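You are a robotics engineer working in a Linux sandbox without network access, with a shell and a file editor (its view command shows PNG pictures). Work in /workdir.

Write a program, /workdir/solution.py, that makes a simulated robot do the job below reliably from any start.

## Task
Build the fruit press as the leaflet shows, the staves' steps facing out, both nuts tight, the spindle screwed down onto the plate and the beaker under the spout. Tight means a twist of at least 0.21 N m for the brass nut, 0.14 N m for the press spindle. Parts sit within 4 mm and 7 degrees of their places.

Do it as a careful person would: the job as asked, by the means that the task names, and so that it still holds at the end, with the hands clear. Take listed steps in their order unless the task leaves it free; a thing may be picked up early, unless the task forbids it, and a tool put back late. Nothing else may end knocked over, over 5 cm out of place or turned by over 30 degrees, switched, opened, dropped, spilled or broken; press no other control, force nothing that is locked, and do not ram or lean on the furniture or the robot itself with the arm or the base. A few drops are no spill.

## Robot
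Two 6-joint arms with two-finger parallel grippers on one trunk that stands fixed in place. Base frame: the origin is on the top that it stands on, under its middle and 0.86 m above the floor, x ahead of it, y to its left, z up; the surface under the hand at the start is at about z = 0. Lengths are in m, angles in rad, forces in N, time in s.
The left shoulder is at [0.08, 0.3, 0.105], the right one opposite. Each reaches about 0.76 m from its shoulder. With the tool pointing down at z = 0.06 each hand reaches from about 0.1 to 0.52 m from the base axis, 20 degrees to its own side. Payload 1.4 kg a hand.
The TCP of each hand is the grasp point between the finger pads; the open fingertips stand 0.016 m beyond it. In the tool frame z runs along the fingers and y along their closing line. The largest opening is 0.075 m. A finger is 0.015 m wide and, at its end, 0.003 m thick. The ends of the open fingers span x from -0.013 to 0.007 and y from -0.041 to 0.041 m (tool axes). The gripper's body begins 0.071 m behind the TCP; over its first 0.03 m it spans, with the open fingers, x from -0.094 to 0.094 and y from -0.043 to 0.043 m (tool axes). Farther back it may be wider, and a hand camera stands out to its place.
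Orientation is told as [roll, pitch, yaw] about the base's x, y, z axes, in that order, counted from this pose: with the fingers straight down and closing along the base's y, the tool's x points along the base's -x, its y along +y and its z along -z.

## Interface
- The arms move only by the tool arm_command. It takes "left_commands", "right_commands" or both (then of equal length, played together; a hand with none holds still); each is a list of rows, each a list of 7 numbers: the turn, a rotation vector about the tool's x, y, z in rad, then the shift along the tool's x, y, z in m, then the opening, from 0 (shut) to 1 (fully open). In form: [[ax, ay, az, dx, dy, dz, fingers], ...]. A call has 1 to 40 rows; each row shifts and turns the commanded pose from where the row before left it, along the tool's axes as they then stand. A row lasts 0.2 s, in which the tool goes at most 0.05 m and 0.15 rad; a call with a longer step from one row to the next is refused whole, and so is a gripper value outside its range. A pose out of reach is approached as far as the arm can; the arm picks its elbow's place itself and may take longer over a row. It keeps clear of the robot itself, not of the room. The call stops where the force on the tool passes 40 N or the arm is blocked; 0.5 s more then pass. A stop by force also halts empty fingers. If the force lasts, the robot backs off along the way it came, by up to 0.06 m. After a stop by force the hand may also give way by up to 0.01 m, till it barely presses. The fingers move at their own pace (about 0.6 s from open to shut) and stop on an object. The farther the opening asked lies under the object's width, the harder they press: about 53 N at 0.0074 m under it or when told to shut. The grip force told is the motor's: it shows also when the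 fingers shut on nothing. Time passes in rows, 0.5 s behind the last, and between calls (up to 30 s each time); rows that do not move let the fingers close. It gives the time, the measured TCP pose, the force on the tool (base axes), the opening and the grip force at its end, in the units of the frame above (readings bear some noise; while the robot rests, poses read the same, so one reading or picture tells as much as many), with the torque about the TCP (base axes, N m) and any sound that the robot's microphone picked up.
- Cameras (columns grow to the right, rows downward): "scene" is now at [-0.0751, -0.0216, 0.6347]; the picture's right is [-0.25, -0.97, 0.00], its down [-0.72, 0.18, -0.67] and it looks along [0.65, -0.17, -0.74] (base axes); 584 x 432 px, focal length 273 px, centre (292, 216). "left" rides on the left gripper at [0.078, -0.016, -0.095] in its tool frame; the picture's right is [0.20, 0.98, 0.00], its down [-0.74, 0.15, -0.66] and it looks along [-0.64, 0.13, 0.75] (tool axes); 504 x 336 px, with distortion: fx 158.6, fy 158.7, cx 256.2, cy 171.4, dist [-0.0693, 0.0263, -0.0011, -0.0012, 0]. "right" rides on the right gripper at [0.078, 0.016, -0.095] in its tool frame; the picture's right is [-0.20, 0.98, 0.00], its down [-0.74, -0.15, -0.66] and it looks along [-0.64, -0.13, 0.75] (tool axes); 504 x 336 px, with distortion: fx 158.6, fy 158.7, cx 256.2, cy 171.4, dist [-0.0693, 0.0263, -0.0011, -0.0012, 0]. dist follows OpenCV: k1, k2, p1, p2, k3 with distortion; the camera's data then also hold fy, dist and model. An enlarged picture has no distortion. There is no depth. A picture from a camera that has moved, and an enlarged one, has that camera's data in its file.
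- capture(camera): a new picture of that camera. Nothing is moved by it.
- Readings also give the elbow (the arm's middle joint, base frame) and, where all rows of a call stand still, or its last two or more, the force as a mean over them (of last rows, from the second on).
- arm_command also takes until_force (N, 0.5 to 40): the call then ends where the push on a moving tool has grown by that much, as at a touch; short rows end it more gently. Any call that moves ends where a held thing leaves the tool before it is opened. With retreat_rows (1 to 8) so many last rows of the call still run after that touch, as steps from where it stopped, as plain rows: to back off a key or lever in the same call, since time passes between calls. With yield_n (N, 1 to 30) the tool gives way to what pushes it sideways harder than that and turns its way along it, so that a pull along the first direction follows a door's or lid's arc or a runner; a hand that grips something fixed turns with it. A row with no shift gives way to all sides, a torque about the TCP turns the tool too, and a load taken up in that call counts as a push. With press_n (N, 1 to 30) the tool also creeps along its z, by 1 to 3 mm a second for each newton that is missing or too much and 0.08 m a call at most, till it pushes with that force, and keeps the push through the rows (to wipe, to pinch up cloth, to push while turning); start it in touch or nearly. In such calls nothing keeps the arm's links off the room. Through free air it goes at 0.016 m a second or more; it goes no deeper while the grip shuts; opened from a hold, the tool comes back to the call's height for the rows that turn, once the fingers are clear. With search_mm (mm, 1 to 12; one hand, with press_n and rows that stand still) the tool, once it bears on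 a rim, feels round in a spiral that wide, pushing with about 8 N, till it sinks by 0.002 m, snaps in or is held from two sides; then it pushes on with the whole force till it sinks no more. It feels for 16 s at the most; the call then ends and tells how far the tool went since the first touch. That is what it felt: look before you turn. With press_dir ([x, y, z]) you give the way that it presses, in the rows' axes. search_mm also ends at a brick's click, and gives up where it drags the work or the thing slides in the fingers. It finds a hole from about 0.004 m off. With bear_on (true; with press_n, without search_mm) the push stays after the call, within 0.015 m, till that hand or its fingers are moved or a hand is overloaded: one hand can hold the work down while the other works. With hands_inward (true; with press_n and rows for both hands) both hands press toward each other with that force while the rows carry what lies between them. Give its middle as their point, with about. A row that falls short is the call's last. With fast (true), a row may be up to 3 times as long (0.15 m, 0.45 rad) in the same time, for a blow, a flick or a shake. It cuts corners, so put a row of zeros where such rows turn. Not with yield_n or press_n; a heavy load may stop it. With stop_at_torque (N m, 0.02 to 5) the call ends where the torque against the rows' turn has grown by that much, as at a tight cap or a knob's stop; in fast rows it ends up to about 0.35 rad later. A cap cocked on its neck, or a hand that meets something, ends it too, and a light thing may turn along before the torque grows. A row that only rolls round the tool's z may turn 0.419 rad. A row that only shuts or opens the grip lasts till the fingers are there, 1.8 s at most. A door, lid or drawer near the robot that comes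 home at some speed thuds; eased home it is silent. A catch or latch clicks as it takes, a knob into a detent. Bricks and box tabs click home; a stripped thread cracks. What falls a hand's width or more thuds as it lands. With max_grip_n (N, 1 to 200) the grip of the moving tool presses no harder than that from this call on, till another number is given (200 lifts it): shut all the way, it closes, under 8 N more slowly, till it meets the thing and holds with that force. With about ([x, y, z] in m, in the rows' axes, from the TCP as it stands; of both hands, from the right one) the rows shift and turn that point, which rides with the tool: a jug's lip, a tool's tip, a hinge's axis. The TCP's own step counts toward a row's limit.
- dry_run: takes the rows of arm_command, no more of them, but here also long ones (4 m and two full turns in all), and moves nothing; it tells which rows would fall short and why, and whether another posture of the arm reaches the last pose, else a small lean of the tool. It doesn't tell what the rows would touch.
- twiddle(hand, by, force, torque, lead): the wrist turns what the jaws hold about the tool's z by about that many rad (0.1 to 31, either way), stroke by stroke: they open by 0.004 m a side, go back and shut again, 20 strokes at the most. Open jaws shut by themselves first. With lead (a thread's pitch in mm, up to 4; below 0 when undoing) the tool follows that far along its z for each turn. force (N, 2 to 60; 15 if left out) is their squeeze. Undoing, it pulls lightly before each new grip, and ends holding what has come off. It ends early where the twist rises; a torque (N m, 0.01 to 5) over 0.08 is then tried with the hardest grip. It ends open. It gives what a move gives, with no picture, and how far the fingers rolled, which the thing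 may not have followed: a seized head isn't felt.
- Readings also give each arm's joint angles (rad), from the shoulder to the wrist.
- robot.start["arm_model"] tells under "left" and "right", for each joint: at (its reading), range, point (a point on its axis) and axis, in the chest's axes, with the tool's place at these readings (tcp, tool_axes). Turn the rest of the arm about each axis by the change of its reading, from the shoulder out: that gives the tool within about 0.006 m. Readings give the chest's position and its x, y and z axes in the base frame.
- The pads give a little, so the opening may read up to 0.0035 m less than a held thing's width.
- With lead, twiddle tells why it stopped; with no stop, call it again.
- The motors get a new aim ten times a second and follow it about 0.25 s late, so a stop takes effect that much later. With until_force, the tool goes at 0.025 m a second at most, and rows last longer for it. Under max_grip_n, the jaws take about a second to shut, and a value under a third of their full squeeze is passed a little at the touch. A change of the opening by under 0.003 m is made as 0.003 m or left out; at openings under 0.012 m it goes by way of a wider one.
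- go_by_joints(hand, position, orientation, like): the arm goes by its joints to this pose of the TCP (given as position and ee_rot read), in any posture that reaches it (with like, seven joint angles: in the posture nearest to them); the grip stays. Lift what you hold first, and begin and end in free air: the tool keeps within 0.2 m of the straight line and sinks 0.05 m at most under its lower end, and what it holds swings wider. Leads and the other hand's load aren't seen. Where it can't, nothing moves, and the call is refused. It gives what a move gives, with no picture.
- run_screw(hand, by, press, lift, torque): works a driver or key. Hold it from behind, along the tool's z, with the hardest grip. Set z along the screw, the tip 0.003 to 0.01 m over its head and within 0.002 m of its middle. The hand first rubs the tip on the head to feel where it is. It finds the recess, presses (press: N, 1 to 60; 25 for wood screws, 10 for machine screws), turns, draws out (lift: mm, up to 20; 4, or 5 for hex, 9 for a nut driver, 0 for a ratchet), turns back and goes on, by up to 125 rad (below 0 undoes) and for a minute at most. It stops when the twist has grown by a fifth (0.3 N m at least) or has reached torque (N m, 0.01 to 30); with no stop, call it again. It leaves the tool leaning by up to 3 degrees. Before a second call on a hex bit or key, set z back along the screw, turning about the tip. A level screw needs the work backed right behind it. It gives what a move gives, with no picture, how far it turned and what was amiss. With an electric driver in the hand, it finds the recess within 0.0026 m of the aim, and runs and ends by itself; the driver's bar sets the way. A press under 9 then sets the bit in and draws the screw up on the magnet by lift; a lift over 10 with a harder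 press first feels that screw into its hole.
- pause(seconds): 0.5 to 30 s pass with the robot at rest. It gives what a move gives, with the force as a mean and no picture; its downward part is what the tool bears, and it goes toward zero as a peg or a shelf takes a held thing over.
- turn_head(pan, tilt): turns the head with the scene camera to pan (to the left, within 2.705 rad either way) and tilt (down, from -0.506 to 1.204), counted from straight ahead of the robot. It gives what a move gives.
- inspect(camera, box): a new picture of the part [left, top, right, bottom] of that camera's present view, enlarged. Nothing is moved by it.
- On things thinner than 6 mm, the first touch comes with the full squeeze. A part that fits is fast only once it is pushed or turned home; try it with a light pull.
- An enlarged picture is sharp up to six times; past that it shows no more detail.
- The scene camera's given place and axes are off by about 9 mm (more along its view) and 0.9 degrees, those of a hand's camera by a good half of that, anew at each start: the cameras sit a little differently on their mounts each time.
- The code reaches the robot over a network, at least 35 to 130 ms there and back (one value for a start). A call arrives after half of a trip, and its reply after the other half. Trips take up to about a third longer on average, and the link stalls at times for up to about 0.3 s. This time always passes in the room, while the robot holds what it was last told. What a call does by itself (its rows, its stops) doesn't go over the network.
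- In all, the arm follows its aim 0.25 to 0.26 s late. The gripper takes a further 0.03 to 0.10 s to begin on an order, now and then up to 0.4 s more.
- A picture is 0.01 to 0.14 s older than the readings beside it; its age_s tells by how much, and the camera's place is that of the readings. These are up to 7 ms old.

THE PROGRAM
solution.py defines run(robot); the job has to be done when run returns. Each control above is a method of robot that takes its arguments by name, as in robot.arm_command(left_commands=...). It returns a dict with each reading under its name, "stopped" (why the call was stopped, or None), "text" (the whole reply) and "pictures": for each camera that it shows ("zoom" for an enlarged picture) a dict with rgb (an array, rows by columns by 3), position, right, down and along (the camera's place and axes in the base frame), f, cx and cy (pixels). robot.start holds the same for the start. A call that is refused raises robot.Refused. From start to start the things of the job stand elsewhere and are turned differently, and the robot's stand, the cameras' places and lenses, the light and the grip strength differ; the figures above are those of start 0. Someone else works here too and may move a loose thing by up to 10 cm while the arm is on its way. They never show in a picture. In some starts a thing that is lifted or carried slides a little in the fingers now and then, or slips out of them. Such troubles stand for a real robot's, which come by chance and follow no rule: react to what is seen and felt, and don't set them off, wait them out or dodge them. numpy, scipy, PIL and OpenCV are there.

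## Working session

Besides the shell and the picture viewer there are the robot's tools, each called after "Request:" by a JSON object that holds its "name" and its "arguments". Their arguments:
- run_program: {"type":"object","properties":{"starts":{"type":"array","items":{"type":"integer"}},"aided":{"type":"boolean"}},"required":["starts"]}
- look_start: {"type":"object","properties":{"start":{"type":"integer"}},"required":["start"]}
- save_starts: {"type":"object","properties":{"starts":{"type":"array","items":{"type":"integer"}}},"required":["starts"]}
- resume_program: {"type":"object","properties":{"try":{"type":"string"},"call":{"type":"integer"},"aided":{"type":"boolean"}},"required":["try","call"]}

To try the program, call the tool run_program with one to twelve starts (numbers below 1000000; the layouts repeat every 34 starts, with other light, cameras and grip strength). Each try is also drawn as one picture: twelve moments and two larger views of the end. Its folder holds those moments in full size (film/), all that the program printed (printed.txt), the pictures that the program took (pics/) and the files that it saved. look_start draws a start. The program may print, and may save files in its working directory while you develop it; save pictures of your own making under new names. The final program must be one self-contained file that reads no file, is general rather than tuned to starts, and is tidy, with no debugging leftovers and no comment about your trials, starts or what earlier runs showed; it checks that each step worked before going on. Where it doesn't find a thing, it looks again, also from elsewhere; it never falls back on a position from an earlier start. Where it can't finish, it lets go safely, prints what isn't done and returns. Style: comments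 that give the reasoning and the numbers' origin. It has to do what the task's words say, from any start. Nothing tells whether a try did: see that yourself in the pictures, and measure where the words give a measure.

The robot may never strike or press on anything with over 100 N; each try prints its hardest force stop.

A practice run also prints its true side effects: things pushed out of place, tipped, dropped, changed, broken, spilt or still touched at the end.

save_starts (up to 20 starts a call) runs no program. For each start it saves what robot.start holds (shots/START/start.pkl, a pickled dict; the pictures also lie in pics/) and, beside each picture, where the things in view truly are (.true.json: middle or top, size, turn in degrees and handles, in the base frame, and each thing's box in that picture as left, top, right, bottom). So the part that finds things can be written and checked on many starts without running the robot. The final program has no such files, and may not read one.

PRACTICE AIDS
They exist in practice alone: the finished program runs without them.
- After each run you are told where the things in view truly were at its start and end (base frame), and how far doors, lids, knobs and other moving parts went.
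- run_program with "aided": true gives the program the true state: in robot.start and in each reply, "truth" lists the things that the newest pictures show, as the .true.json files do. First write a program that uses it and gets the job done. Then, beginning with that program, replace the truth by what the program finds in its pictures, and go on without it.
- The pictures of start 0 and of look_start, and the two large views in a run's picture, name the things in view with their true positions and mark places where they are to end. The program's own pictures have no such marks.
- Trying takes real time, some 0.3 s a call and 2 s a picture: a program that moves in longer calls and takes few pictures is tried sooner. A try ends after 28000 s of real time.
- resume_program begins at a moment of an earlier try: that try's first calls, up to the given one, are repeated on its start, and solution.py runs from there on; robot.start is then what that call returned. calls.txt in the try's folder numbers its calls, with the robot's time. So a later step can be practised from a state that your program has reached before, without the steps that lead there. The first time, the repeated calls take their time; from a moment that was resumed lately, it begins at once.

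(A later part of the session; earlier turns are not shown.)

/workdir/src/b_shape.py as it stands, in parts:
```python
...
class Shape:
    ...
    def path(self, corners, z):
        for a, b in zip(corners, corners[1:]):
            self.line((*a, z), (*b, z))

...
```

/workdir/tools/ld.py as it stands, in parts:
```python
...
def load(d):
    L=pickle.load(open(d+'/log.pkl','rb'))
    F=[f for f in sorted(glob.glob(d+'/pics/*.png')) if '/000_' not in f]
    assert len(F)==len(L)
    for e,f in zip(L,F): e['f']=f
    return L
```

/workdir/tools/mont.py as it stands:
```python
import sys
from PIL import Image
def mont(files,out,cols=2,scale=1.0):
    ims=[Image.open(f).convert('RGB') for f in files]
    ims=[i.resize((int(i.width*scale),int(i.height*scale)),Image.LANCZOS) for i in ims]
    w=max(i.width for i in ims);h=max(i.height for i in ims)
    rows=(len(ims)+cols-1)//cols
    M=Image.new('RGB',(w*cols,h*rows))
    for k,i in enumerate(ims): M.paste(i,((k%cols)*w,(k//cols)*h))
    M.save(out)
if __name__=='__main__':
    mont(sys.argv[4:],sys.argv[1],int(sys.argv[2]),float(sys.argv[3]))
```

```bash
cd /workdir; cat tools/pmodels.py tools/ld.py src/kin0.py exp/e3.py; ls runs; ls shots
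```

```text
# parametric models for the offline fit
DIM=dict(
 stand=dict(zt=88,zr=82,zb=65,rp=61.5,ri=71,ro=76,s0=43.5,s1=57.5,w0=12,w1=12,b0=1.5,b1=1.2,py=94,pr=6.5,pz=192,sx=-97,sw=9.5,si=6.5,sz=78,gx0=-78,gx1=-71,gi=27.5,go=35,ge=-133,gc=-113,gt=31,gz=28,x0=-170,x1=85,yw=112,bz=16,br=2.5,fr=50),
 left=dict(x0=-223.6,x1=58.4,y0=-138,y1=128,z=12,r=2,ra=-42,rb=-25,rw=5,rp=67,rz=24,ry=122),
 right=dict(x0=-257,x1=26,y0=-121,y1=140,z=12,r=2,hx=-90.5,hy=-75,hw=15,hz=46,hr=6.5),
 stave=dict(xi=6,xo=-7.5,xs=-1,wi=11.5,wo=12,ws=11.7,bi=1.5,bo=1.2,zs=64,zc=74,xt=1.5),
 hoop=dict(ro=57,ri=52.5,lx=75,lw=4,h=14),
 sieve=dict(ro=41.5,ri=38.5,h=82,zm=60),
 plate=dict(r=37.5,c=2.5,t=9,k=11,h=34),
 beam=dict(l=108,w=14,t=18,hy=94,hr=4.6,bo=11,bi=6,h=24),
 beaker=dict(ro=27,ri=24,h=44),
 nut=dict(r=14.7,r2=14.2,z0=1,h=13,b=4),
)
def mk(kind,d):
    from types import SimpleNamespace as NS
    d=NS(**d);s=Shape()
    if kind=='stand':
        s.tube(d.rp,d.zb,d.zt,seen=False);s.circle(d.rp,d.zt)
        s.tube(d.ro,d.zb,d.zr,d.ri,seen=False);s.circle(d.ro,d.zr);s.circle(d.ri,d.zr);s.circle(d.ro,d.zb)
        for k in range(10):
            c=[(d.s0,d.w0*t,0) for t in(-1,1)]+[(d.s1-d.b1*t*t,d.w1*t,0) for t in(1,.5,0,-.5,-1)]
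            s.loop(list(apply(rot_z(k*36*DEG),c)[:,:2]),d.zt)
        s.tube(38,d.bz,d.zb,seen=False);s.circle(d.fr,d.bz);s.tube(d.fr-3,d.bz,d.bz+3,seen=False)
        s.box(d.sx,-74,-d.sw,d.sw,66,68,False)
        for k in(1,-1):
            s.tube(d.pr,26,d.pz,at=(0,k*d.py),seen=False);s.line((0,k*d.py,26),(0,k*d.py,d.pz),d.pr);s.circle(d.pr,d.pz,(0,k*d.py));s.tube(4,d.pz,219,at=(0,k*d.py),seen=False);s.tube(11,16,24,at=(0,k*d.py),seen=False)
            s.box(d.sx,-76,k*d.si,k*d.sw,66,d.sz,False);s.path([(-77,k*d.si),(d.sx,k*d.si),(d.sx,k*d.sw),(-77,k*d.sw)],d.sz)
            c=[(d.gx0,k*d.gi),(d.gc,k*d.gi),(d.ge,k*d.gt),(d.ge,k*d.go),(d.gx1,k*d.go)];s.prism(c,d.bz,d.gz,False);s.path([(d.gx0,0)]+c+[(d.gx1,0)],d.gz)
        s.box(d.gx0,d.gx1,-d.go,d.go,d.bz,d.gz,False)
        s.spacing=6;s.slab(d.x0,d.x1,-d.yw,d.yw,0,d.bz,d.br)
    if kind in('left','right'):
        s.spacing=5;s.slab(d.x0,d.x1,d.y0,d.y1,0,d.z,d.r)
        if kind=='left':
            for o in(0,d.rp):
                for a,b in((d.ra-d.rw,d.ra),(d.rb,d.rb+d.rw)):
                    s.box(a+o,b+o,-d.ry,d.ry,d.z,d.rz,False);s.loop([(a+o,-d.ry),(b+o,-d.ry),(b+o,d.ry),(a+o,d.ry)],d.rz)
        else:
            s.spacing=2.5;s.box(d.hx-d.hw,d.hx+d.hw,d.hy-d.hw,d.hy+d.hw,d.z,d.hz);s.circle(d.hr,d.hz,(d.hx,d.hy))
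    if kind=='stave':
        arc=lambda x:[(x+d.bo*t*t,d.wo*t) for t in(-1,-.5,0,.5,1)]
        I,O,S,Tp=[(d.xi,d.wo),(d.xi,-d.wo)],arc(d.xo),arc(d.xs),arc(d.xt)
        s.prism(I+O,0,d.zs,False)
        s.hull([(*c,z) for c in I for z in(10,80)]+[(*c,z) for c in S for z in(10,d.zc)]+[(*c,80) for c in Tp])
        s.loop(I+Tp,80);s.path([S[0]]+O+[S[-1]],d.zs)
        for k in(0,-1):
            s.line((*I[k],10),(*I[k],80));s.line((*O[k],10),(*O[k],d.zs));s.line((*S[k],d.zs),(*S[k],d.zc));s.line((*S[k],d.zc),(*Tp[k],80))
    if kind=='hoop':
        s.tube(d.ro,0,d.h,d.ri)
        for k in(1,-1): s.box(-d.lw,d.lw,k*57,k*d.lx,0,d.h)
    if kind=='sieve': s.tube(d.ro,0,d.h,d.ri);s.tube(d.ri+.5,0,d.zm,seen=False);s.circle(d.ri,d.zm)
    if kind=='plate': s.tube(d.r,d.c,d.t);s.tube(d.k,d.t,d.h)
    if kind=='beam':
        s.box(-d.w,d.w,-d.l,d.l,0,d.t);s.tube(d.bo,d.t,d.h,d.bi)
        for k in(1,-1): s.circle(d.hr,d.t,(0,k*d.hy))
    if kind=='beaker': s.tube(d.ro,0,d.h,d.ri);s.tube(d.ro-1,0,3,seen=False)
    if kind=='nut': s.tube(d.r,0,d.h,d.b,seen=False);s.circle(d.r,d.h);s.circle(d.b,d.h);s.circle(d.r2,d.z0);s.line((0,0,1),(0,0,12),d.r2)
    return s
import pickle,glob,sys,numpy as np,cv2
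sys.path.insert(0,'/workdir/src')
from mont import mont
def load(d):
    L=pickle.load(open(d+'/log.pkl','rb'))
    F=[f for f in sorted(glob.glob(d+'/pics/*.png')) if '/000_' not in f]
    assert len(F)==len(L)
    for e,f in zip(L,F): e['f']=f
    return L
import numpy as np, pickle, time
from scipy.spatial.transform import Rotation as Rot
def rv(v): return Rot.from_rotvec(v).as_matrix()
def vr(R): return Rot.from_matrix(R).as_rotvec()
def Rx(a): return rv([a,0,0])
def Ry(a): return rv([0,a,0])
def Rz(a): return rv([0,0,a])
def pose(R=np.eye(3),p=(0,0,0)):
    T=np.eye(4);T[:3,:3]=R;T[:3,3]=p;return T
inv=np.linalg.inv
DOWN=np.diag([-1.,1,-1])
SIDE={'left':1,'right':-1}
L1,L2,BEND,L3,LZ,LX=0.264,np.hypot(.245,.06),np.arctan2(.06,.245),0.0742,0.166,0.044
LO=np.array([-2.583,-1.5359,.0349,-1.5359,.0349,-2.0595]);HI=np.array([3.019,2.0595,3.054,1.5359,3.1067,2.0595])
def frames(hand,q):
    s=SIDE[hand];out=[]
    T=pose(Rz(-s*q[0]),(.06,.3*s,.105));out.append(T)
    T=T@pose(Ry(q[1]),(.02,0,0));out.append(T)
    T=T@pose(Ry(q[2]),(0,0,L1));out.append(T)
    T=T@pose(Ry(q[3]),(-.06,0,.245));out.append(T)
    T=T@pose(Rx(-s*(q[4]-np.pi/2)),(0,0,L3));out.append(T)
    T=T@pose(Rz(-s*q[5]));out.append(T)
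    out.append(T@pose(p=(LX,0,LZ)))
    return out
def fk(hand,q): return frames(hand,q)[-1]
def ik(hand,T):
    s=SIDE[hand];R=T[:3,:3]
    W=T[:3,3]-R@[LX,0,LZ]-[.06,.3*s,.105]
    az=np.arctan2(W[1],W[0]);M=Rz(-az)@R
    b=np.arcsin(-M[1,2]);a=np.arctan2(M[0,2],M[2,2])%(2*np.pi);c=np.arctan2(M[1,0],M[1,1])
    r=np.hypot(W[0],W[1])-.02-L3*np.sin(a);z=W[2]-L3*np.cos(a)
    k=(r*r+z*z-L1**2-L2**2)/(2*L1*L2)
    if abs(k)>1: return None
    e=np.arccos(k);q1=np.arctan2(r,z)-np.arctan2(L2*np.sin(e),L1+L2*np.cos(e))
    return np.array([-s*az,q1,e+BEND,a-q1-e-BEND,np.pi/2-s*b,-s*c])
def margin(q): return -1 if q is None else min((q-LO).min(),(HI-q).min())
def reading(r,h): return pose(Rot.from_euler('xyz',r[h+'_ee_rot']).as_matrix()@DOWN,r[h+'_position'])
def joints(r,h): return np.delete(np.array(r[h+'_joint angles']),2)
def tool(p,az=0,tilt=0,roll=0):
    return pose(Rz(az)@Ry(-tilt)@DOWN@Rz(roll),p)
def rows_between(A,B,g,step=.03,turn=.12):
    n=max(1,int(np.ceil(max(np.linalg.norm(B[:3,3]-A[:3,3])/step,np.linalg.norm(vr(A[:3,:3].T@B[:3,:3]))/turn))))
    w=vr(A[:3,:3].T@B[:3,:3])
    P=[pose(A[:3,:3]@rv(w*i/n),A[:3,3]+(B[:3,3]-A[:3,3])*i/n) for i in range(n+1)]
    return rows_of(P,g)
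def rows_of(P,g):
    out=[]
    for a,b in zip(P,P[1:]):
        D=inv(a)@b;out.append([*map(float,vr(D[:3,:3])),*map(float,D[:3,3]),float(g)])
    return out
def run(robot):
    r=robot.start;rng=np.random.default_rng(1)
    tr={o['name']:o for o in r['truth']};st=tr['press stand'];c=np.array(st['centre'])+[.04,0,0]
    KP=np.array([[0,0,.016],[0,.04,.016],[0,-.04,.016],[.1,.03,-.095],[.1,-.03,-.095],[.1,0,-.12]]+[[x,y,z] for x in(-.1,.02) for y in(-.06,.06) for z in(-.06,-.12)]).T
    def safe(h,q):
        if margin(q)<.03: return False
        T=fk(h,q);P=T[:3,:3]@KP+T[:3,3:];P=np.c_[P,frames(h,q)[4][:3,3]-[0,0,.04]]
        if P[2].min()<.075 or ((P[2]<.11)&(P[0]>.27)).any() or ((P[2]<.13)&(abs(P[1])>.38)).any() or P[0].max()>.52 or (P[1]*SIDE[h]).min()<-.12 or np.hypot(P[0],P[1]).min()<.09 or np.hypot(P[0]-.06,abs(P[1])-.3).min()<.1: return False
        if ((P[0]>.46)&(abs(P[1]-c[1])<.24)).any(): return False
        d=np.hypot(P[0]-c[0],P[1]-c[1])
        return not ((d<.135)&(P[2]<.25)).any()
    log=[];Q={h:ik(h,reading(r,h)) for h in SIDE};n=[0]
    def go(h,q,g=1):
        for k in range(1,200):
            R=rows_of([fk(h,Q[h]+(q-Q[h])*i/k) for i in range(k+1)],g);A=np.array(R)
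            if np.linalg.norm(A[:,:3],axis=1).max()<.145 and np.linalg.norm(A[:,3:6],axis=1).max()<.045: break
        R+=[[0]*6+[g]]*3
        for i in range(0,len(R),40): r=robot.arm_command(**{h+'_commands':R[i:i+40]})
        Q[h]=q
        if r['stopped']: print(r['stopped'])
        return r
    def pic(r,cam,box=None,tag=''):
        p=(robot.capture(camera=cam)['pictures'][cam] if box is None else robot.inspect(camera=cam,box=[int(b) for b in box])['pictures']['zoom'])
        n[0]+=1
        log.append(dict(n=n[0],cam=cam,box=box,tag=tag,p={k:v for k,v in p.items() if k!='rgb'},r={k:v for k,v in r.items() if k not in('pictures','truth')},Q=dict(Q)))
        return p
    def zoom(r,cam,X,rad,tag,p):
        f,cx,cy,W,H=(158.6,256.2,171.4,504,336) if cam!='scene' else (p['f'],292,216,584,432)
        d=X-p['position'];z=d@p['along'];x=np.array([d@p['right'],d@p['down']])/z;r2=x@x
        if cam!='scene': x=x*(1-.0693*r2+.0263*r2*r2)
        u,v=x*f+[cx,cy];w=f*rad/z*np.sqrt(1+r2)+6
        try: pic(r,cam,[max(0,u-w),max(0,v-w),min(W,u+w),min(H,v+w)],tag)
        except robot.Refused as e: print(e)
    park=np.array([-.9,-.2,1.7,1.2,np.pi/2,0]);home=np.array([0,-.3,1.5,1.0,np.pi/2,0])
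    for h in SIDE: go(h,np.array([Q[h][0],-.2,1.7,1.2,np.pi/2,0]));r=go(h,park)
    r=robot.turn_head(pan=0,tilt=.95)
    ps=pic(r,'scene')
    for y in range(90,300,65):
        for x in range(100,420,80): pic(r,'scene',[x,y,x+98,y+72])
    S=pose(Rz(np.radians(st['yaw']+90)),[*st['centre'][:2],0]);at=lambda p:S[:3,:3]@p+S[:3,3]
    sv=[np.array(o['centre']) for o in robot.start['truth'] if o['name']=='oak stave'];C=lambda k:np.array(tr[k]['centre'])
    TG={'left':[('stave',sv[4],.05,3),('stave',sv[2],.05,2),('hoop',C('steel hoop'),.08,3),('beaker',C('juice beaker'),.04,2),('base',at([.03,0,.06]),.09,3),('guide',at([-.05,0,.04]),.05,2),('stud',at([.04,.094,.2]),.03,2)],
        'right':[('sieve',C('mash sieve'),.06,2),('plate',C('press plate'),.045,2),('beam',C('press beam'),.11,2),('base',at([.03,0,.06]),.09,3),('guide',at([-.05,0,.04]),.05,2),('spindle',np.array([.375,-.33,.025]),.065,4),('nut',np.array([.28,-.32,.018]),.02,3),('holder',np.array([.41,-.335,.03]),.04,2)]}
    for h in SIDE:
        go(h,home)
        cand=[q for q in rng.uniform([-.6,-.9,.6,-.5,.2,-2],[1.4,1.2,2.8,1.5,2.9,2],(30000,6)) if 1.6<q[1:4].sum()<3.3 and safe(h,q)]
        TT=np.array([fk(h,q) for q in cand]);cp=TT[:,:3,:3]@[.078,-.016*SIDE[h],-.095]+TT[:,:3,3]
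        for tag,X,rad,k in TG[h]:
            d=X-cp;D=np.linalg.norm(d,axis=1);u=d/D[:,None];l=np.einsum('nji,nj->ni',TT[:,:3,:3],u);ang=np.arctan2(l[:,0],l[:,2]);a=rad/D
            ok=(ang-a*.7>-.62)&(ang+a*.8<.1)&(abs(l[:,1])<.45);sc=np.where(ok,1/D,0)
            for j in range(k):
                s=sc*(1.15+u[:,2] if j==0 else u[:,2]**2 if j==1 else 1)
                for i in np.argsort(-s)[:200]:
                    if s[i]>0 and all(safe(h,home+(cand[i]-home)*t) for t in np.linspace(0,1,15)): break
                else: continue
                if not all(safe(h,Q[h]+(cand[i]-Q[h])*t) for t in np.linspace(0,1,15)): go(h,home)
                r=go(h,cand[i]);p=pic(r,h,[0,0,504,336]);pic(r,h,[130,0,380,165]);zoom(r,h,X,rad,tag,p)
                sc=sc*np.minimum(1,(1-u@u[i])*4)
        go(h,home);go(h,park)
    pickle.dump(log,open('log.pkl','wb'))
    n0=len(log)
    # the hands look at each other
    for h in SIDE: go(h,home)
    for h,o in(('left','right'),):
        go(o,ik(o,tool([.24,-.12,.42],az=1.57,tilt=1.57)))
        for az,tilt,roll,g in[(-1.57,1.57,0,1),(-1.57,1.57,0,0),(0,1.57,0,0),(0,1.57,0,1),(0,1.57,1.57,1),(0,1.57,1.57,.3),(0,1.57,1.57,0),(0,1.57,-1.57,0),(0,1.57,-1.57,.3),(0,1.57,-1.57,1)]:
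            T=tool([.24,.03,.33] if az else [.31,.05,.33],az,tilt,roll);q=ik(h,T)
            if margin(q)<0: print('no',q);continue
            r=go(h,q,g);r=robot.pause(seconds=1);X=T[:3,:3]@[-.02,0,-.06]+T[:3,3]
            p=pic(r,o,[0,0,504,336],'other');zoom(r,o,X,.11,'otherz',p);zoom(r,'scene',X,.12,'hand',ps);pic(r,h,[0,0,504,336],'own');pic(r,h,[100,130,400,330],'ownz')
    pickle.dump(log,open('log.pkl','wb'))
001_start0
003_start4
004_start10
004_start14
004_start4
005_start10
0
1
10
11
12
13
14
15
2
3
4
5
6
7
8
```

View /workdir/start0/pics/000_scene.png

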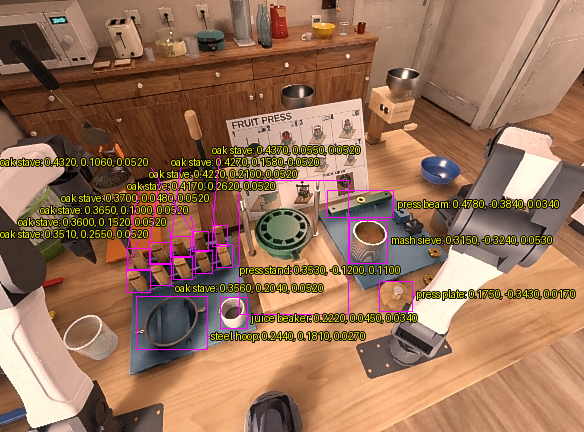

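```bash
cd /workdir; cat tools/fitdims.py tools/mont.py; cat shots/0/pics/000_scene.true.json | head -c 3000; ls shots/0 shots/0/pics; ls runs/005_start10; cat exp/e2.py
```

```text
import sys,os;sys.path.insert(0,'/workdir/tools')
import c10,pickle
from ld import load
for f in('src/a_kin.py','src/b_shape.py','src/d_view.py','tools/pmodels.py'): exec(open('/workdir/'+f).read())
np.set_printoptions(precision=2,suppress=True,linewidth=200)
P=lambda x,y,z,a=9.4:shift(x,y,z)@rot_z(a*DEG)
OBJ={'stand':('stand',P(.3499,.0161,0,9.6)),'left':('left',P(.3691,.2952,0)),'right':('right',P(.488,-.244,0)),'hoop':('hoop',P(.218,.311,.02)),'sieve':('sieve',P(.4,-.215,.012)),'plate':('plate',P(.252,-.192,.012)),'beam':('beam',P(.488,-.244,.022)),'beaker':('beaker',P(.188,.171,.012)),'nut':('nut',P(.278,-.32,.012)),'nut2':('nut',P(.189,-.2915,0))}
for i in range(10): OBJ['s%d'%i]=('stave',OBJ['left'][1]@shift((i//5-.5)*.067,(2-i%5)*.052,.012))
ST='/workdir/v/dims.pkl'
E=[e for d in('005_start10','004_start10') for e in load('/workdir/runs/'+d) if (e['cam']!='scene' or (e['n']<18 and d[2]=='5')) and (d[2]=='4' or e['n']<129)]
for e in E: e['key']=(e['f'][:25],e['cam'],e['r']['time'])
CAM={e['key']:shift(z=.005*(e['cam']!='scene'))@c10.cam10(e) for e in E};CAM0=dict(CAM)
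if os.path.exists(ST):
    D0,OBJ,CAM,CAM0=pickle.load(open(ST,'rb'))
    for k in D0: DIM[k].update({a:b for a,b in D0[k].items() if a in DIM[k]})
grip=Shape();grip.hull([(x*50,y*50,50*z) for x,y in((-.45,-.2),(.45,-.2),(-1.1,.4),(1.1,.4),(-1,1.3),(1,1.3)) for z in(1,.98)])
def view(e): return View(dict(e['p'],rgb=cv2.imread(e['f'])),e['cam'])
def outlines(e,v,SH):
    Ci=inv(CAM[e['key']]);bl=[(SH[k],Ci@T) for k,T in OBJ.values()]+([(grip,np.eye(4))] if e['cam']!='scene' else [])
    return {n:Outline(v,SH[k],Ci@T,bl) for n,(k,T) in OBJ.items()}
def draw(e,s=2,gain=1.2):
    v=view(e);SH={k:mk(k,d) for k,d in DIM.items()};im=cv2.resize(cv2.convertScaleAbs(v.rgb,alpha=gain),None,fx=s,fy=s,interpolation=cv2.INTER_CUBIC)
    for o in outlines(e,v,SH).values():
        for u in (o.uv+.5)*s-.5: cv2.circle(im,tuple(np.rint(u*8).astype(int)),8,(0,0,255),-1,cv2.LINE_AA,3)
    return im
def step(scale_mm,dimsig):
    SH={k:mk(k,d) for k,d in DIM.items()};DS={k:[mk(k,{**d,p:d[p]+1e-2}) for p in d] for k,d in DIM.items()}
    idx={};n=0
    for k in CAM: idx[k]=np.arange(n,n+6);n+=6
    for k in OBJ: idx['o',k]=np.arange(n,n+6);n+=6
    for k in DIM: idx['d',k]=np.arange(n,n+len(DIM[k]));n+=len(DIM[k])
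    idx['px']=np.arange(n,n+3);n+=3
    H=np.zeros((n,n));g=np.zeros(n);stat={}
    for e in E:
        v=view(e);C=CAM[e['key']];Ci=inv(C)
        for name,o in outlines(e,v,SH).items():
            if len(o.uv)<4: continue
            k,T=OBJ[name];M=Ci@T;sc=max(.8,scale_mm*MM*v.f/np.median(o.points[:,2]));o.measure(int(2.5*sc+2));m,t=o.misses(M,sc);w=t*o.weight/max(.4,sc/3)**2
            w*=min(1,150/(t*o.weight).sum().clip(1))
            G=o.gradient(o.points)@C[:3,:3].T;X=apply(C,o.points);eye=inv(M)[:3,3];Gl=G@T[:3,:3]
            Jd=np.array([((s.outline(eye)[o.index]-o.local)*Gl).sum(1)/1e-2 if len(s.edges)==len(SH[k].edges) else 0*m for s in DS[k]]).T
            J=np.c_[-np.cross(X-C[:3,3],G),-G,np.cross(X-T[:3,3],G),G,Jd,o.normal,((o.uv-v.centre)*o.normal).sum(1)*(e['cam']!='scene')];I=np.r_[idx[e['key']],idx['o',name],idx['d',k],idx['px']]
            H[np.ix_(I,I)]+=J.T@(J*w[:,None]);g[I]+=J.T@(w*m);stat.setdefault(k,[]).append(t)
    def prior(I,sig,miss=0): H[I,I]+=1/np.square(sig);g[I]+=miss/np.square(sig)
    for k in CAM: prior(idx[k],[.03]*3+[.006]*3,gap(CAM[k],CAM0[k]))
    for k in OBJ: prior(idx['o',k],[1e-5,1e-5,1e-5,1e-5,1e-5,1e-6] if k=='stand' else [1e-5,1e-5,.01,1e-6,1e-6,1e-6] if k=='left' else [1e-5,1e-5,1e-4,3e-6,3e-6,1e-6] if k[1].isdigit() else [1e-5,1e-5,.02,.002,.002,1e-6])
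    for k in DIM: prior(idx['d',k],np.array([1e-4 if (k,p) in(('left','z'),('right','z'),('stave','xi'),('beam','l'),('left','rp'),('stand','yw'),('stand','b0')) else dimsig for p in DIM[k]]))
    px=np.linalg.solve(H,g)[idx['px']];prior(idx['px'],1e-7);x=np.linalg.solve(H,g)
    for k in CAM: CAM[k]=nudged(CAM[k],x[idx[k]])
    for k in OBJ: OBJ[k]=(OBJ[k][0],nudged(OBJ[k][1],x[idx['o',k]]))
    for k in DIM:
        for p,d in zip(DIM[k],x[idx['d',k]]): DIM[k][p]+=d
    print(scale_mm,px*[1,1,100],{k:round(float(np.concatenate(t).mean()),2) for k,t in stat.items()},flush=True)
    pickle.dump((DIM,OBJ,CAM,CAM0),open(ST,'wb'))
def show():
    for k in DIM: print(k,' '.join('%s=%.1f'%a for a in DIM[k].items()))
    print({k:list((T[:2,3]*1e3).round(1).tolist()) for k,(_,T) in OBJ.items()})
if __name__=='__main__':
    for a in sys.argv[1:]: step(*map(float,a.split(',')))
    show()
import sys
from PIL import Image
def mont(files,out,cols=2,scale=1.0):
    ims=[Image.open(f).convert('RGB') for f in files]
    ims=[i.resize((int(i.width*scale),int(i.height*scale)),Image.LANCZOS) for i in ims]
    w=max(i.width for i in ims);h=max(i.height for i in ims)
    rows=(len(ims)+cols-1)//cols
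    M=Image.new('RGB',(w*cols,h*rows))
    for k,i in enumerate(ims): M.paste(i,((k%cols)*w,(k//cols)*h))
    M.save(out)
if __name__=='__main__':
    mont(sys.argv[4:],sys.argv[1],int(sys.argv[2]),float(sys.argv[3]))
{"time_s": 0.0, "things": [{"name": "press stand", "centre": [0.353, -0.12, 0.11], "size": [0.224, 0.255, 0.219], "yaw": -84.0, "tilt": 0, "foot_top_z": [0.0, 0.219], "box": [239, 180, 348, 314]}, {"name": "oak stave", "centre": [0.351, 0.255, 0.052], "size": [0.024, 0.015, 0.08], "yaw": -85.0, "tilt": 0, "foot_top_z": [0.012, 0.092], "box": [126, 269, 150, 292]}, {"name": "oak stave", "centre": [0.356, 0.204, 0.052], "size": [0.024, 0.015, 0.08], "yaw": -85.0, "tilt": 0, "foot_top_z": [0.012, 0.092], "box": [150, 263, 171, 285]}, {"name": "oak stave", "centre": [0.36, 0.152, 0.052], "size": [0.024, 0.015, 0.08], "yaw": -85.0, "tilt": 0, "foot_top_z": [0.012, 0.092], "box": [173, 256, 192, 279]}, {"name": "oak stave", "centre": [0.365, 0.1, 0.052], "size": [0.024, 0.015, 0.08], "yaw": -85.0, "tilt": 0, "foot_top_z": [0.012, 0.092], "box": [195, 250, 212, 273]}, {"name": "oak stave", "centre": [0.37, 0.048, 0.052], "size": [0.024, 0.015, 0.08], "yaw": -85.0, "tilt": 0, "foot_top_z": [0.012, 0.092], "box": [216, 244, 232, 267]}, {"name": "oak stave", "centre": [0.417, 0.262, 0.052], "size": [0.024, 0.015, 0.08], "yaw": -85.0, "tilt": 0, "foot_top_z": [0.012, 0.092], "box": [127, 248, 150, 270]}, {"name": "oak stave", "centre": [0.422, 0.21, 0.052], "size": [0.024, 0.015, 0.08], "yaw": -85.0, "tilt": 0, "foot_top_z": [0.012, 0.092], "box": [149, 242, 170, 264]}, {"name": "oak stave", "centre": [0.427, 0.158, 0.052], "size": [0.024, 0.015, 0.08], "yaw": -85.0, "tilt": 0, "foot_top_z": [0.012, 0.092], "box": [171, 236, 190, 257]}, {"name": "oak stave", "centre":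 [0.432, 0.106, 0.052], "size": [0.024, 0.015, 0.08], "yaw": -85.0, "tilt": 0, "foot_top_z": [0.012, 0.092], "box": [192, 231, 208, 251]}, {"name": "oak stave", "centre": [0.437, 0.055, 0.052], "size": [0.024, 0.015, 0.08], "yaw": -85.0, "tilt": 0, "foot_top_z": [0.012, 0.092], "box": [212, 225, 227, 246]}, {"name": "steel hoop", "centre": [0.244, 0.181, 0.027], "size": [0.15, 0.114, 0.014], "yaw": -85.0, "tilt": 0, "foot_top_z": [0.02, 0.034], "box": [136, 296, 207, 349]}, {"name": "mash sieve", "centre": [0.315, -0.324, 0.053], "size": [0.083, 0.083, 0.082], "yaw": -135.0, "tilt": 0, "foot_top_z": [0.012, 0.094], "box": [349, 220, 387, 263]}, {"name": "press plate", "centre": [0.175, -0.343, 0.017], "size": [0.075, 0.075, 0.034], "yaw": -109.0, "tilt": 0, "foot_top_z": [0.0, 0.034], "box": [379, 281, 412, 311]}, {"name": "press beam", "centre": [0.478, -0.384, 0.034], "size": [0.216, 0.028, 0.024], "yaw": -85.0, "tilt": 0, "foot_top_z": [0.022, 0.046], "box": [327, 190, 393, 217]}, {"name": "juice beaker", "centre": [0.222, 0.045, 0.034], "size": [0.054, 0.054, 0.044], "yaw": -50.0, "tilt": 0, "foot_top_z": [0.012, 0.056], "box": [220, 297, 247, 328]}]}shots/0:
pics
start.pkl

shots/0/pics:
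000_left.json
000_left.png
000_left.true.json
000_right.json
000_right.png
000_right.true.json
000_scene.json
000_scene.png
000_scene.true.json
calls.txt
film
film.png
log.pkl
pics
printed.txt
solution.py
def run(robot):
    np.set_printoptions(precision=4,suppress=True,linewidth=200)
    r=robot.start;rng=np.random.default_rng(1)
    st=[o for o in r['truth'] if o['name']=='press stand'][0];c=np.array(st['centre'])+[.04,0,0]
    KP=np.array([[0,0,.016],[0,.04,.016],[0,-.04,.016]]+[[x,y,z] for x in(-.1,.1) for y in(-.05,.05) for z in(-.071,-.12)]).T
    def safe(h,q):
        if margin(q)<.03: return False
        T=fk(h,q);P=T[:3,:3]@KP+T[:3,3:]
        if P[2].min()<.098 or P[0].max()>.52 or (P[1]*SIDE[h]).min()<-.12: return False
        if ((P[0]>.46)&(abs(P[1]-c[1])<.22)).any(): return False
        d=np.hypot(P[0]-c[0],P[1]-c[1])
        return not ((d<.16)&(P[2]<.26)).any()
    log=[];Q={h:ik(h,reading(r,h)) for h in SIDE};n=[0]
    def go(h,q,g=1):
        for k in range(1,200):
            R=rows_of([fk(h,Q[h]+(q-Q[h])*i/k) for i in range(k+1)],g);A=np.array(R)
            if np.linalg.norm(A[:,:3],axis=1).max()<.145 and np.linalg.norm(A[:,3:6],axis=1).max()<.045: break
        R.append([0]*6+[g])
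        for i in range(0,len(R),40): r=robot.arm_command(**{h+'_commands':R[i:i+40]})
        Q[h]=q
        print(h,r['time'],round(time.time()%1e4),r['stopped'],joints(r,h)-q,r[h+'_force'])
        return r
    def pic(r,cam,box=None):
        p=(robot.capture(camera=cam)['pictures'][cam] if box is None else robot.inspect(camera=cam,box=box)['pictures']['zoom'])
        n[0]+=1
        log.append(dict(n=n[0],cam=cam,box=box,p={k:v for k,v in p.items() if k!='rgb'},r={k:v for k,v in r.items() if k not in('pictures','truth')},Q=dict(Q)))
    park=np.array([-.9,-.2,1.7,1.2,np.pi/2,0])
    for h in SIDE: go(h,np.array([Q[h][0],-.2,1.7,1.2,np.pi/2,0]));r=go(h,park)
    r=robot.turn_head(pan=0,tilt=.95)
    pic(r,'scene')
    for y in range(90,300,65):
        for x in range(100,420,80): pic(r,'scene',[x,y,x+98,y+72])
    for h in SIDE:
        home=np.array([0,-.2,1.7,1.2,np.pi/2,0]);go(h,home)
        k=0
        while k<40:
            q=rng.uniform([-.3,-.6,.6,0,.7,-2],[1.2,1.,2.2,1.5,2.45,2])
            if not safe(h,q): continue
            T=fk(h,q);cp=T[:3,:3]@[.078,0,-.095]+T[:3,3];al=T[:3,:3]@[-.5,0,.86]
            if al[2]>-.4: continue
            hit=cp-al*cp[2]/al[2]
            if not(.15<hit[0]<.6 and abs(hit[1]-c[1])<.4): continue
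            if not all(safe(h,Q[h]+(q-Q[h])*t) and safe(h,home+(q-home)*t) for t in np.linspace(0,1,15)): continue
            r=go(h,q);k+=1
            pic(r,h,[0,0,504,336])
            pic(r,h,[130,0,380,165])
            if k%4==0:
                p=log[0]['p'];d=T[:3,:3]@[0,0,-.07]+T[:3,3]-p['position'];u=p['cx']+p['f']*d@p['right']/(d@p['along']);v=p['cy']+p['f']*d@p['down']/(d@p['along']);w=p['f']*.17/(d@p['along'])
                try: pic(r,'scene',[int(max(0,u-w)),int(max(0,v-.74*w)),int(min(584,u+w)),int(min(432,v+.74*w))])
                except Exception as e: print(e)
        go(h,home);go(h,park)
    pickle.dump(log,open('log.pkl','wb'))
```

```bash
cd /workdir; export OMP_NUM_THREADS=1; python3 -c "
import sys;sys.path.insert(0,'tools')
from ld import *
L=load('runs/005_start10')
print([(e['n'],e['cam'][0],e['tag']) for e in L if e['tag']])
mont([L[0]['f']]+[e['f'] for e in L if e['tag'] in('base','stave','stud')][:11],'v/a.png',3,1.0)
mont([e['f'] for e in L if e['tag'] in('own','otherz')][:12],'v/b.png',3,1.0)
"
```

```text
[(20, 'l', 'stave'), (23, 'l', 'stave'), (26, 'l', 'stave'), (29, 'l', 'stave'), (32, 'l', 'stave'), (35, 'l', 'hoop'), (38, 'l', 'hoop'), (41, 'l', 'hoop'), (44, 'l', 'beaker'), (47, 'l', 'beaker'), (50, 'l', 'base'), (53, 'l', 'base'), (56, 'l', 'base'), (59, 'l', 'guide'), (62, 'l', 'guide'), (65, 'l', 'stud'), (68, 'l', 'stud'), (71, 'r', 'sieve'), (74, 'r', 'sieve'), (77, 'r', 'plate'), (80, 'r', 'plate'), (83, 'r', 'beam'), (86, 'r', 'beam'), (89, 'r', 'base'), (92, 'r', 'base'), (95, 'r', 'base'), (98, 'r', 'guide'), (101, 'r', 'guide'), (104, 'r', 'spindle'), (107, 'r', 'spindle'), (110, 'r', 'spindle'), (113, 'r', 'spindle'), (116, 'r', 'nut'), (119, 'r', 'nut'), (122, 'r', 'nut'), (125, 'r', 'holder'), (128, 'r', 'holder'),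 (129, 'r', 'other'), (130, 'r', 'otherz'), (131, 's', 'hand'), (132, 'l', 'own'), (133, 'l', 'ownz'), (134, 'r', 'other'), (135, 'r', 'otherz'), (136, 's', 'hand'), (137, 'l', 'own'), (138, 'l', 'ownz'), (139, 'r', 'other'), (140, 'r', 'otherz'), (141, 's', 'hand'), (142, 'l', 'own'), (143, 'l', 'ownz'), (144, 'r', 'other'), (145, 'r', 'otherz'), (146, 's', 'hand'), (147, 'l', 'own'), (148, 'l', 'ownz'), (149, 'r', 'other'), (150, 'r', 'otherz'), (151, 's', 'hand'), (152, 'l', 'own'), (153, 'l', 'ownz'), (154, 'r', 'other'), (155, 'r', 'otherz'), (156, 's', 'hand'), (157, 'l', 'own'), (158, 'l', 'ownz'), (159, 'r', 'other'), (160, 'r', 'otherz'), (161, 's', 'hand'), (162, 'l', 'own'), (163, 'l', 'ownz'), (164, 'r', 'other'), (165, 'r', 'otherz'), (166, 's', 'hand'), (167, 'l', 'own'), (168, 'l', 'ownz'), (169, 'r', 'other'), (170, 'r', 'otherz'), (171, 's', 'hand'), (172, 'l', 'own'), (173, 'l', 'ownz'), (174, 'r', 'other'), (175, 'r', 'otherz'), (176, 's', 'hand'), (177, 'l', 'own'), (178, 'l', 'ownz')]
```

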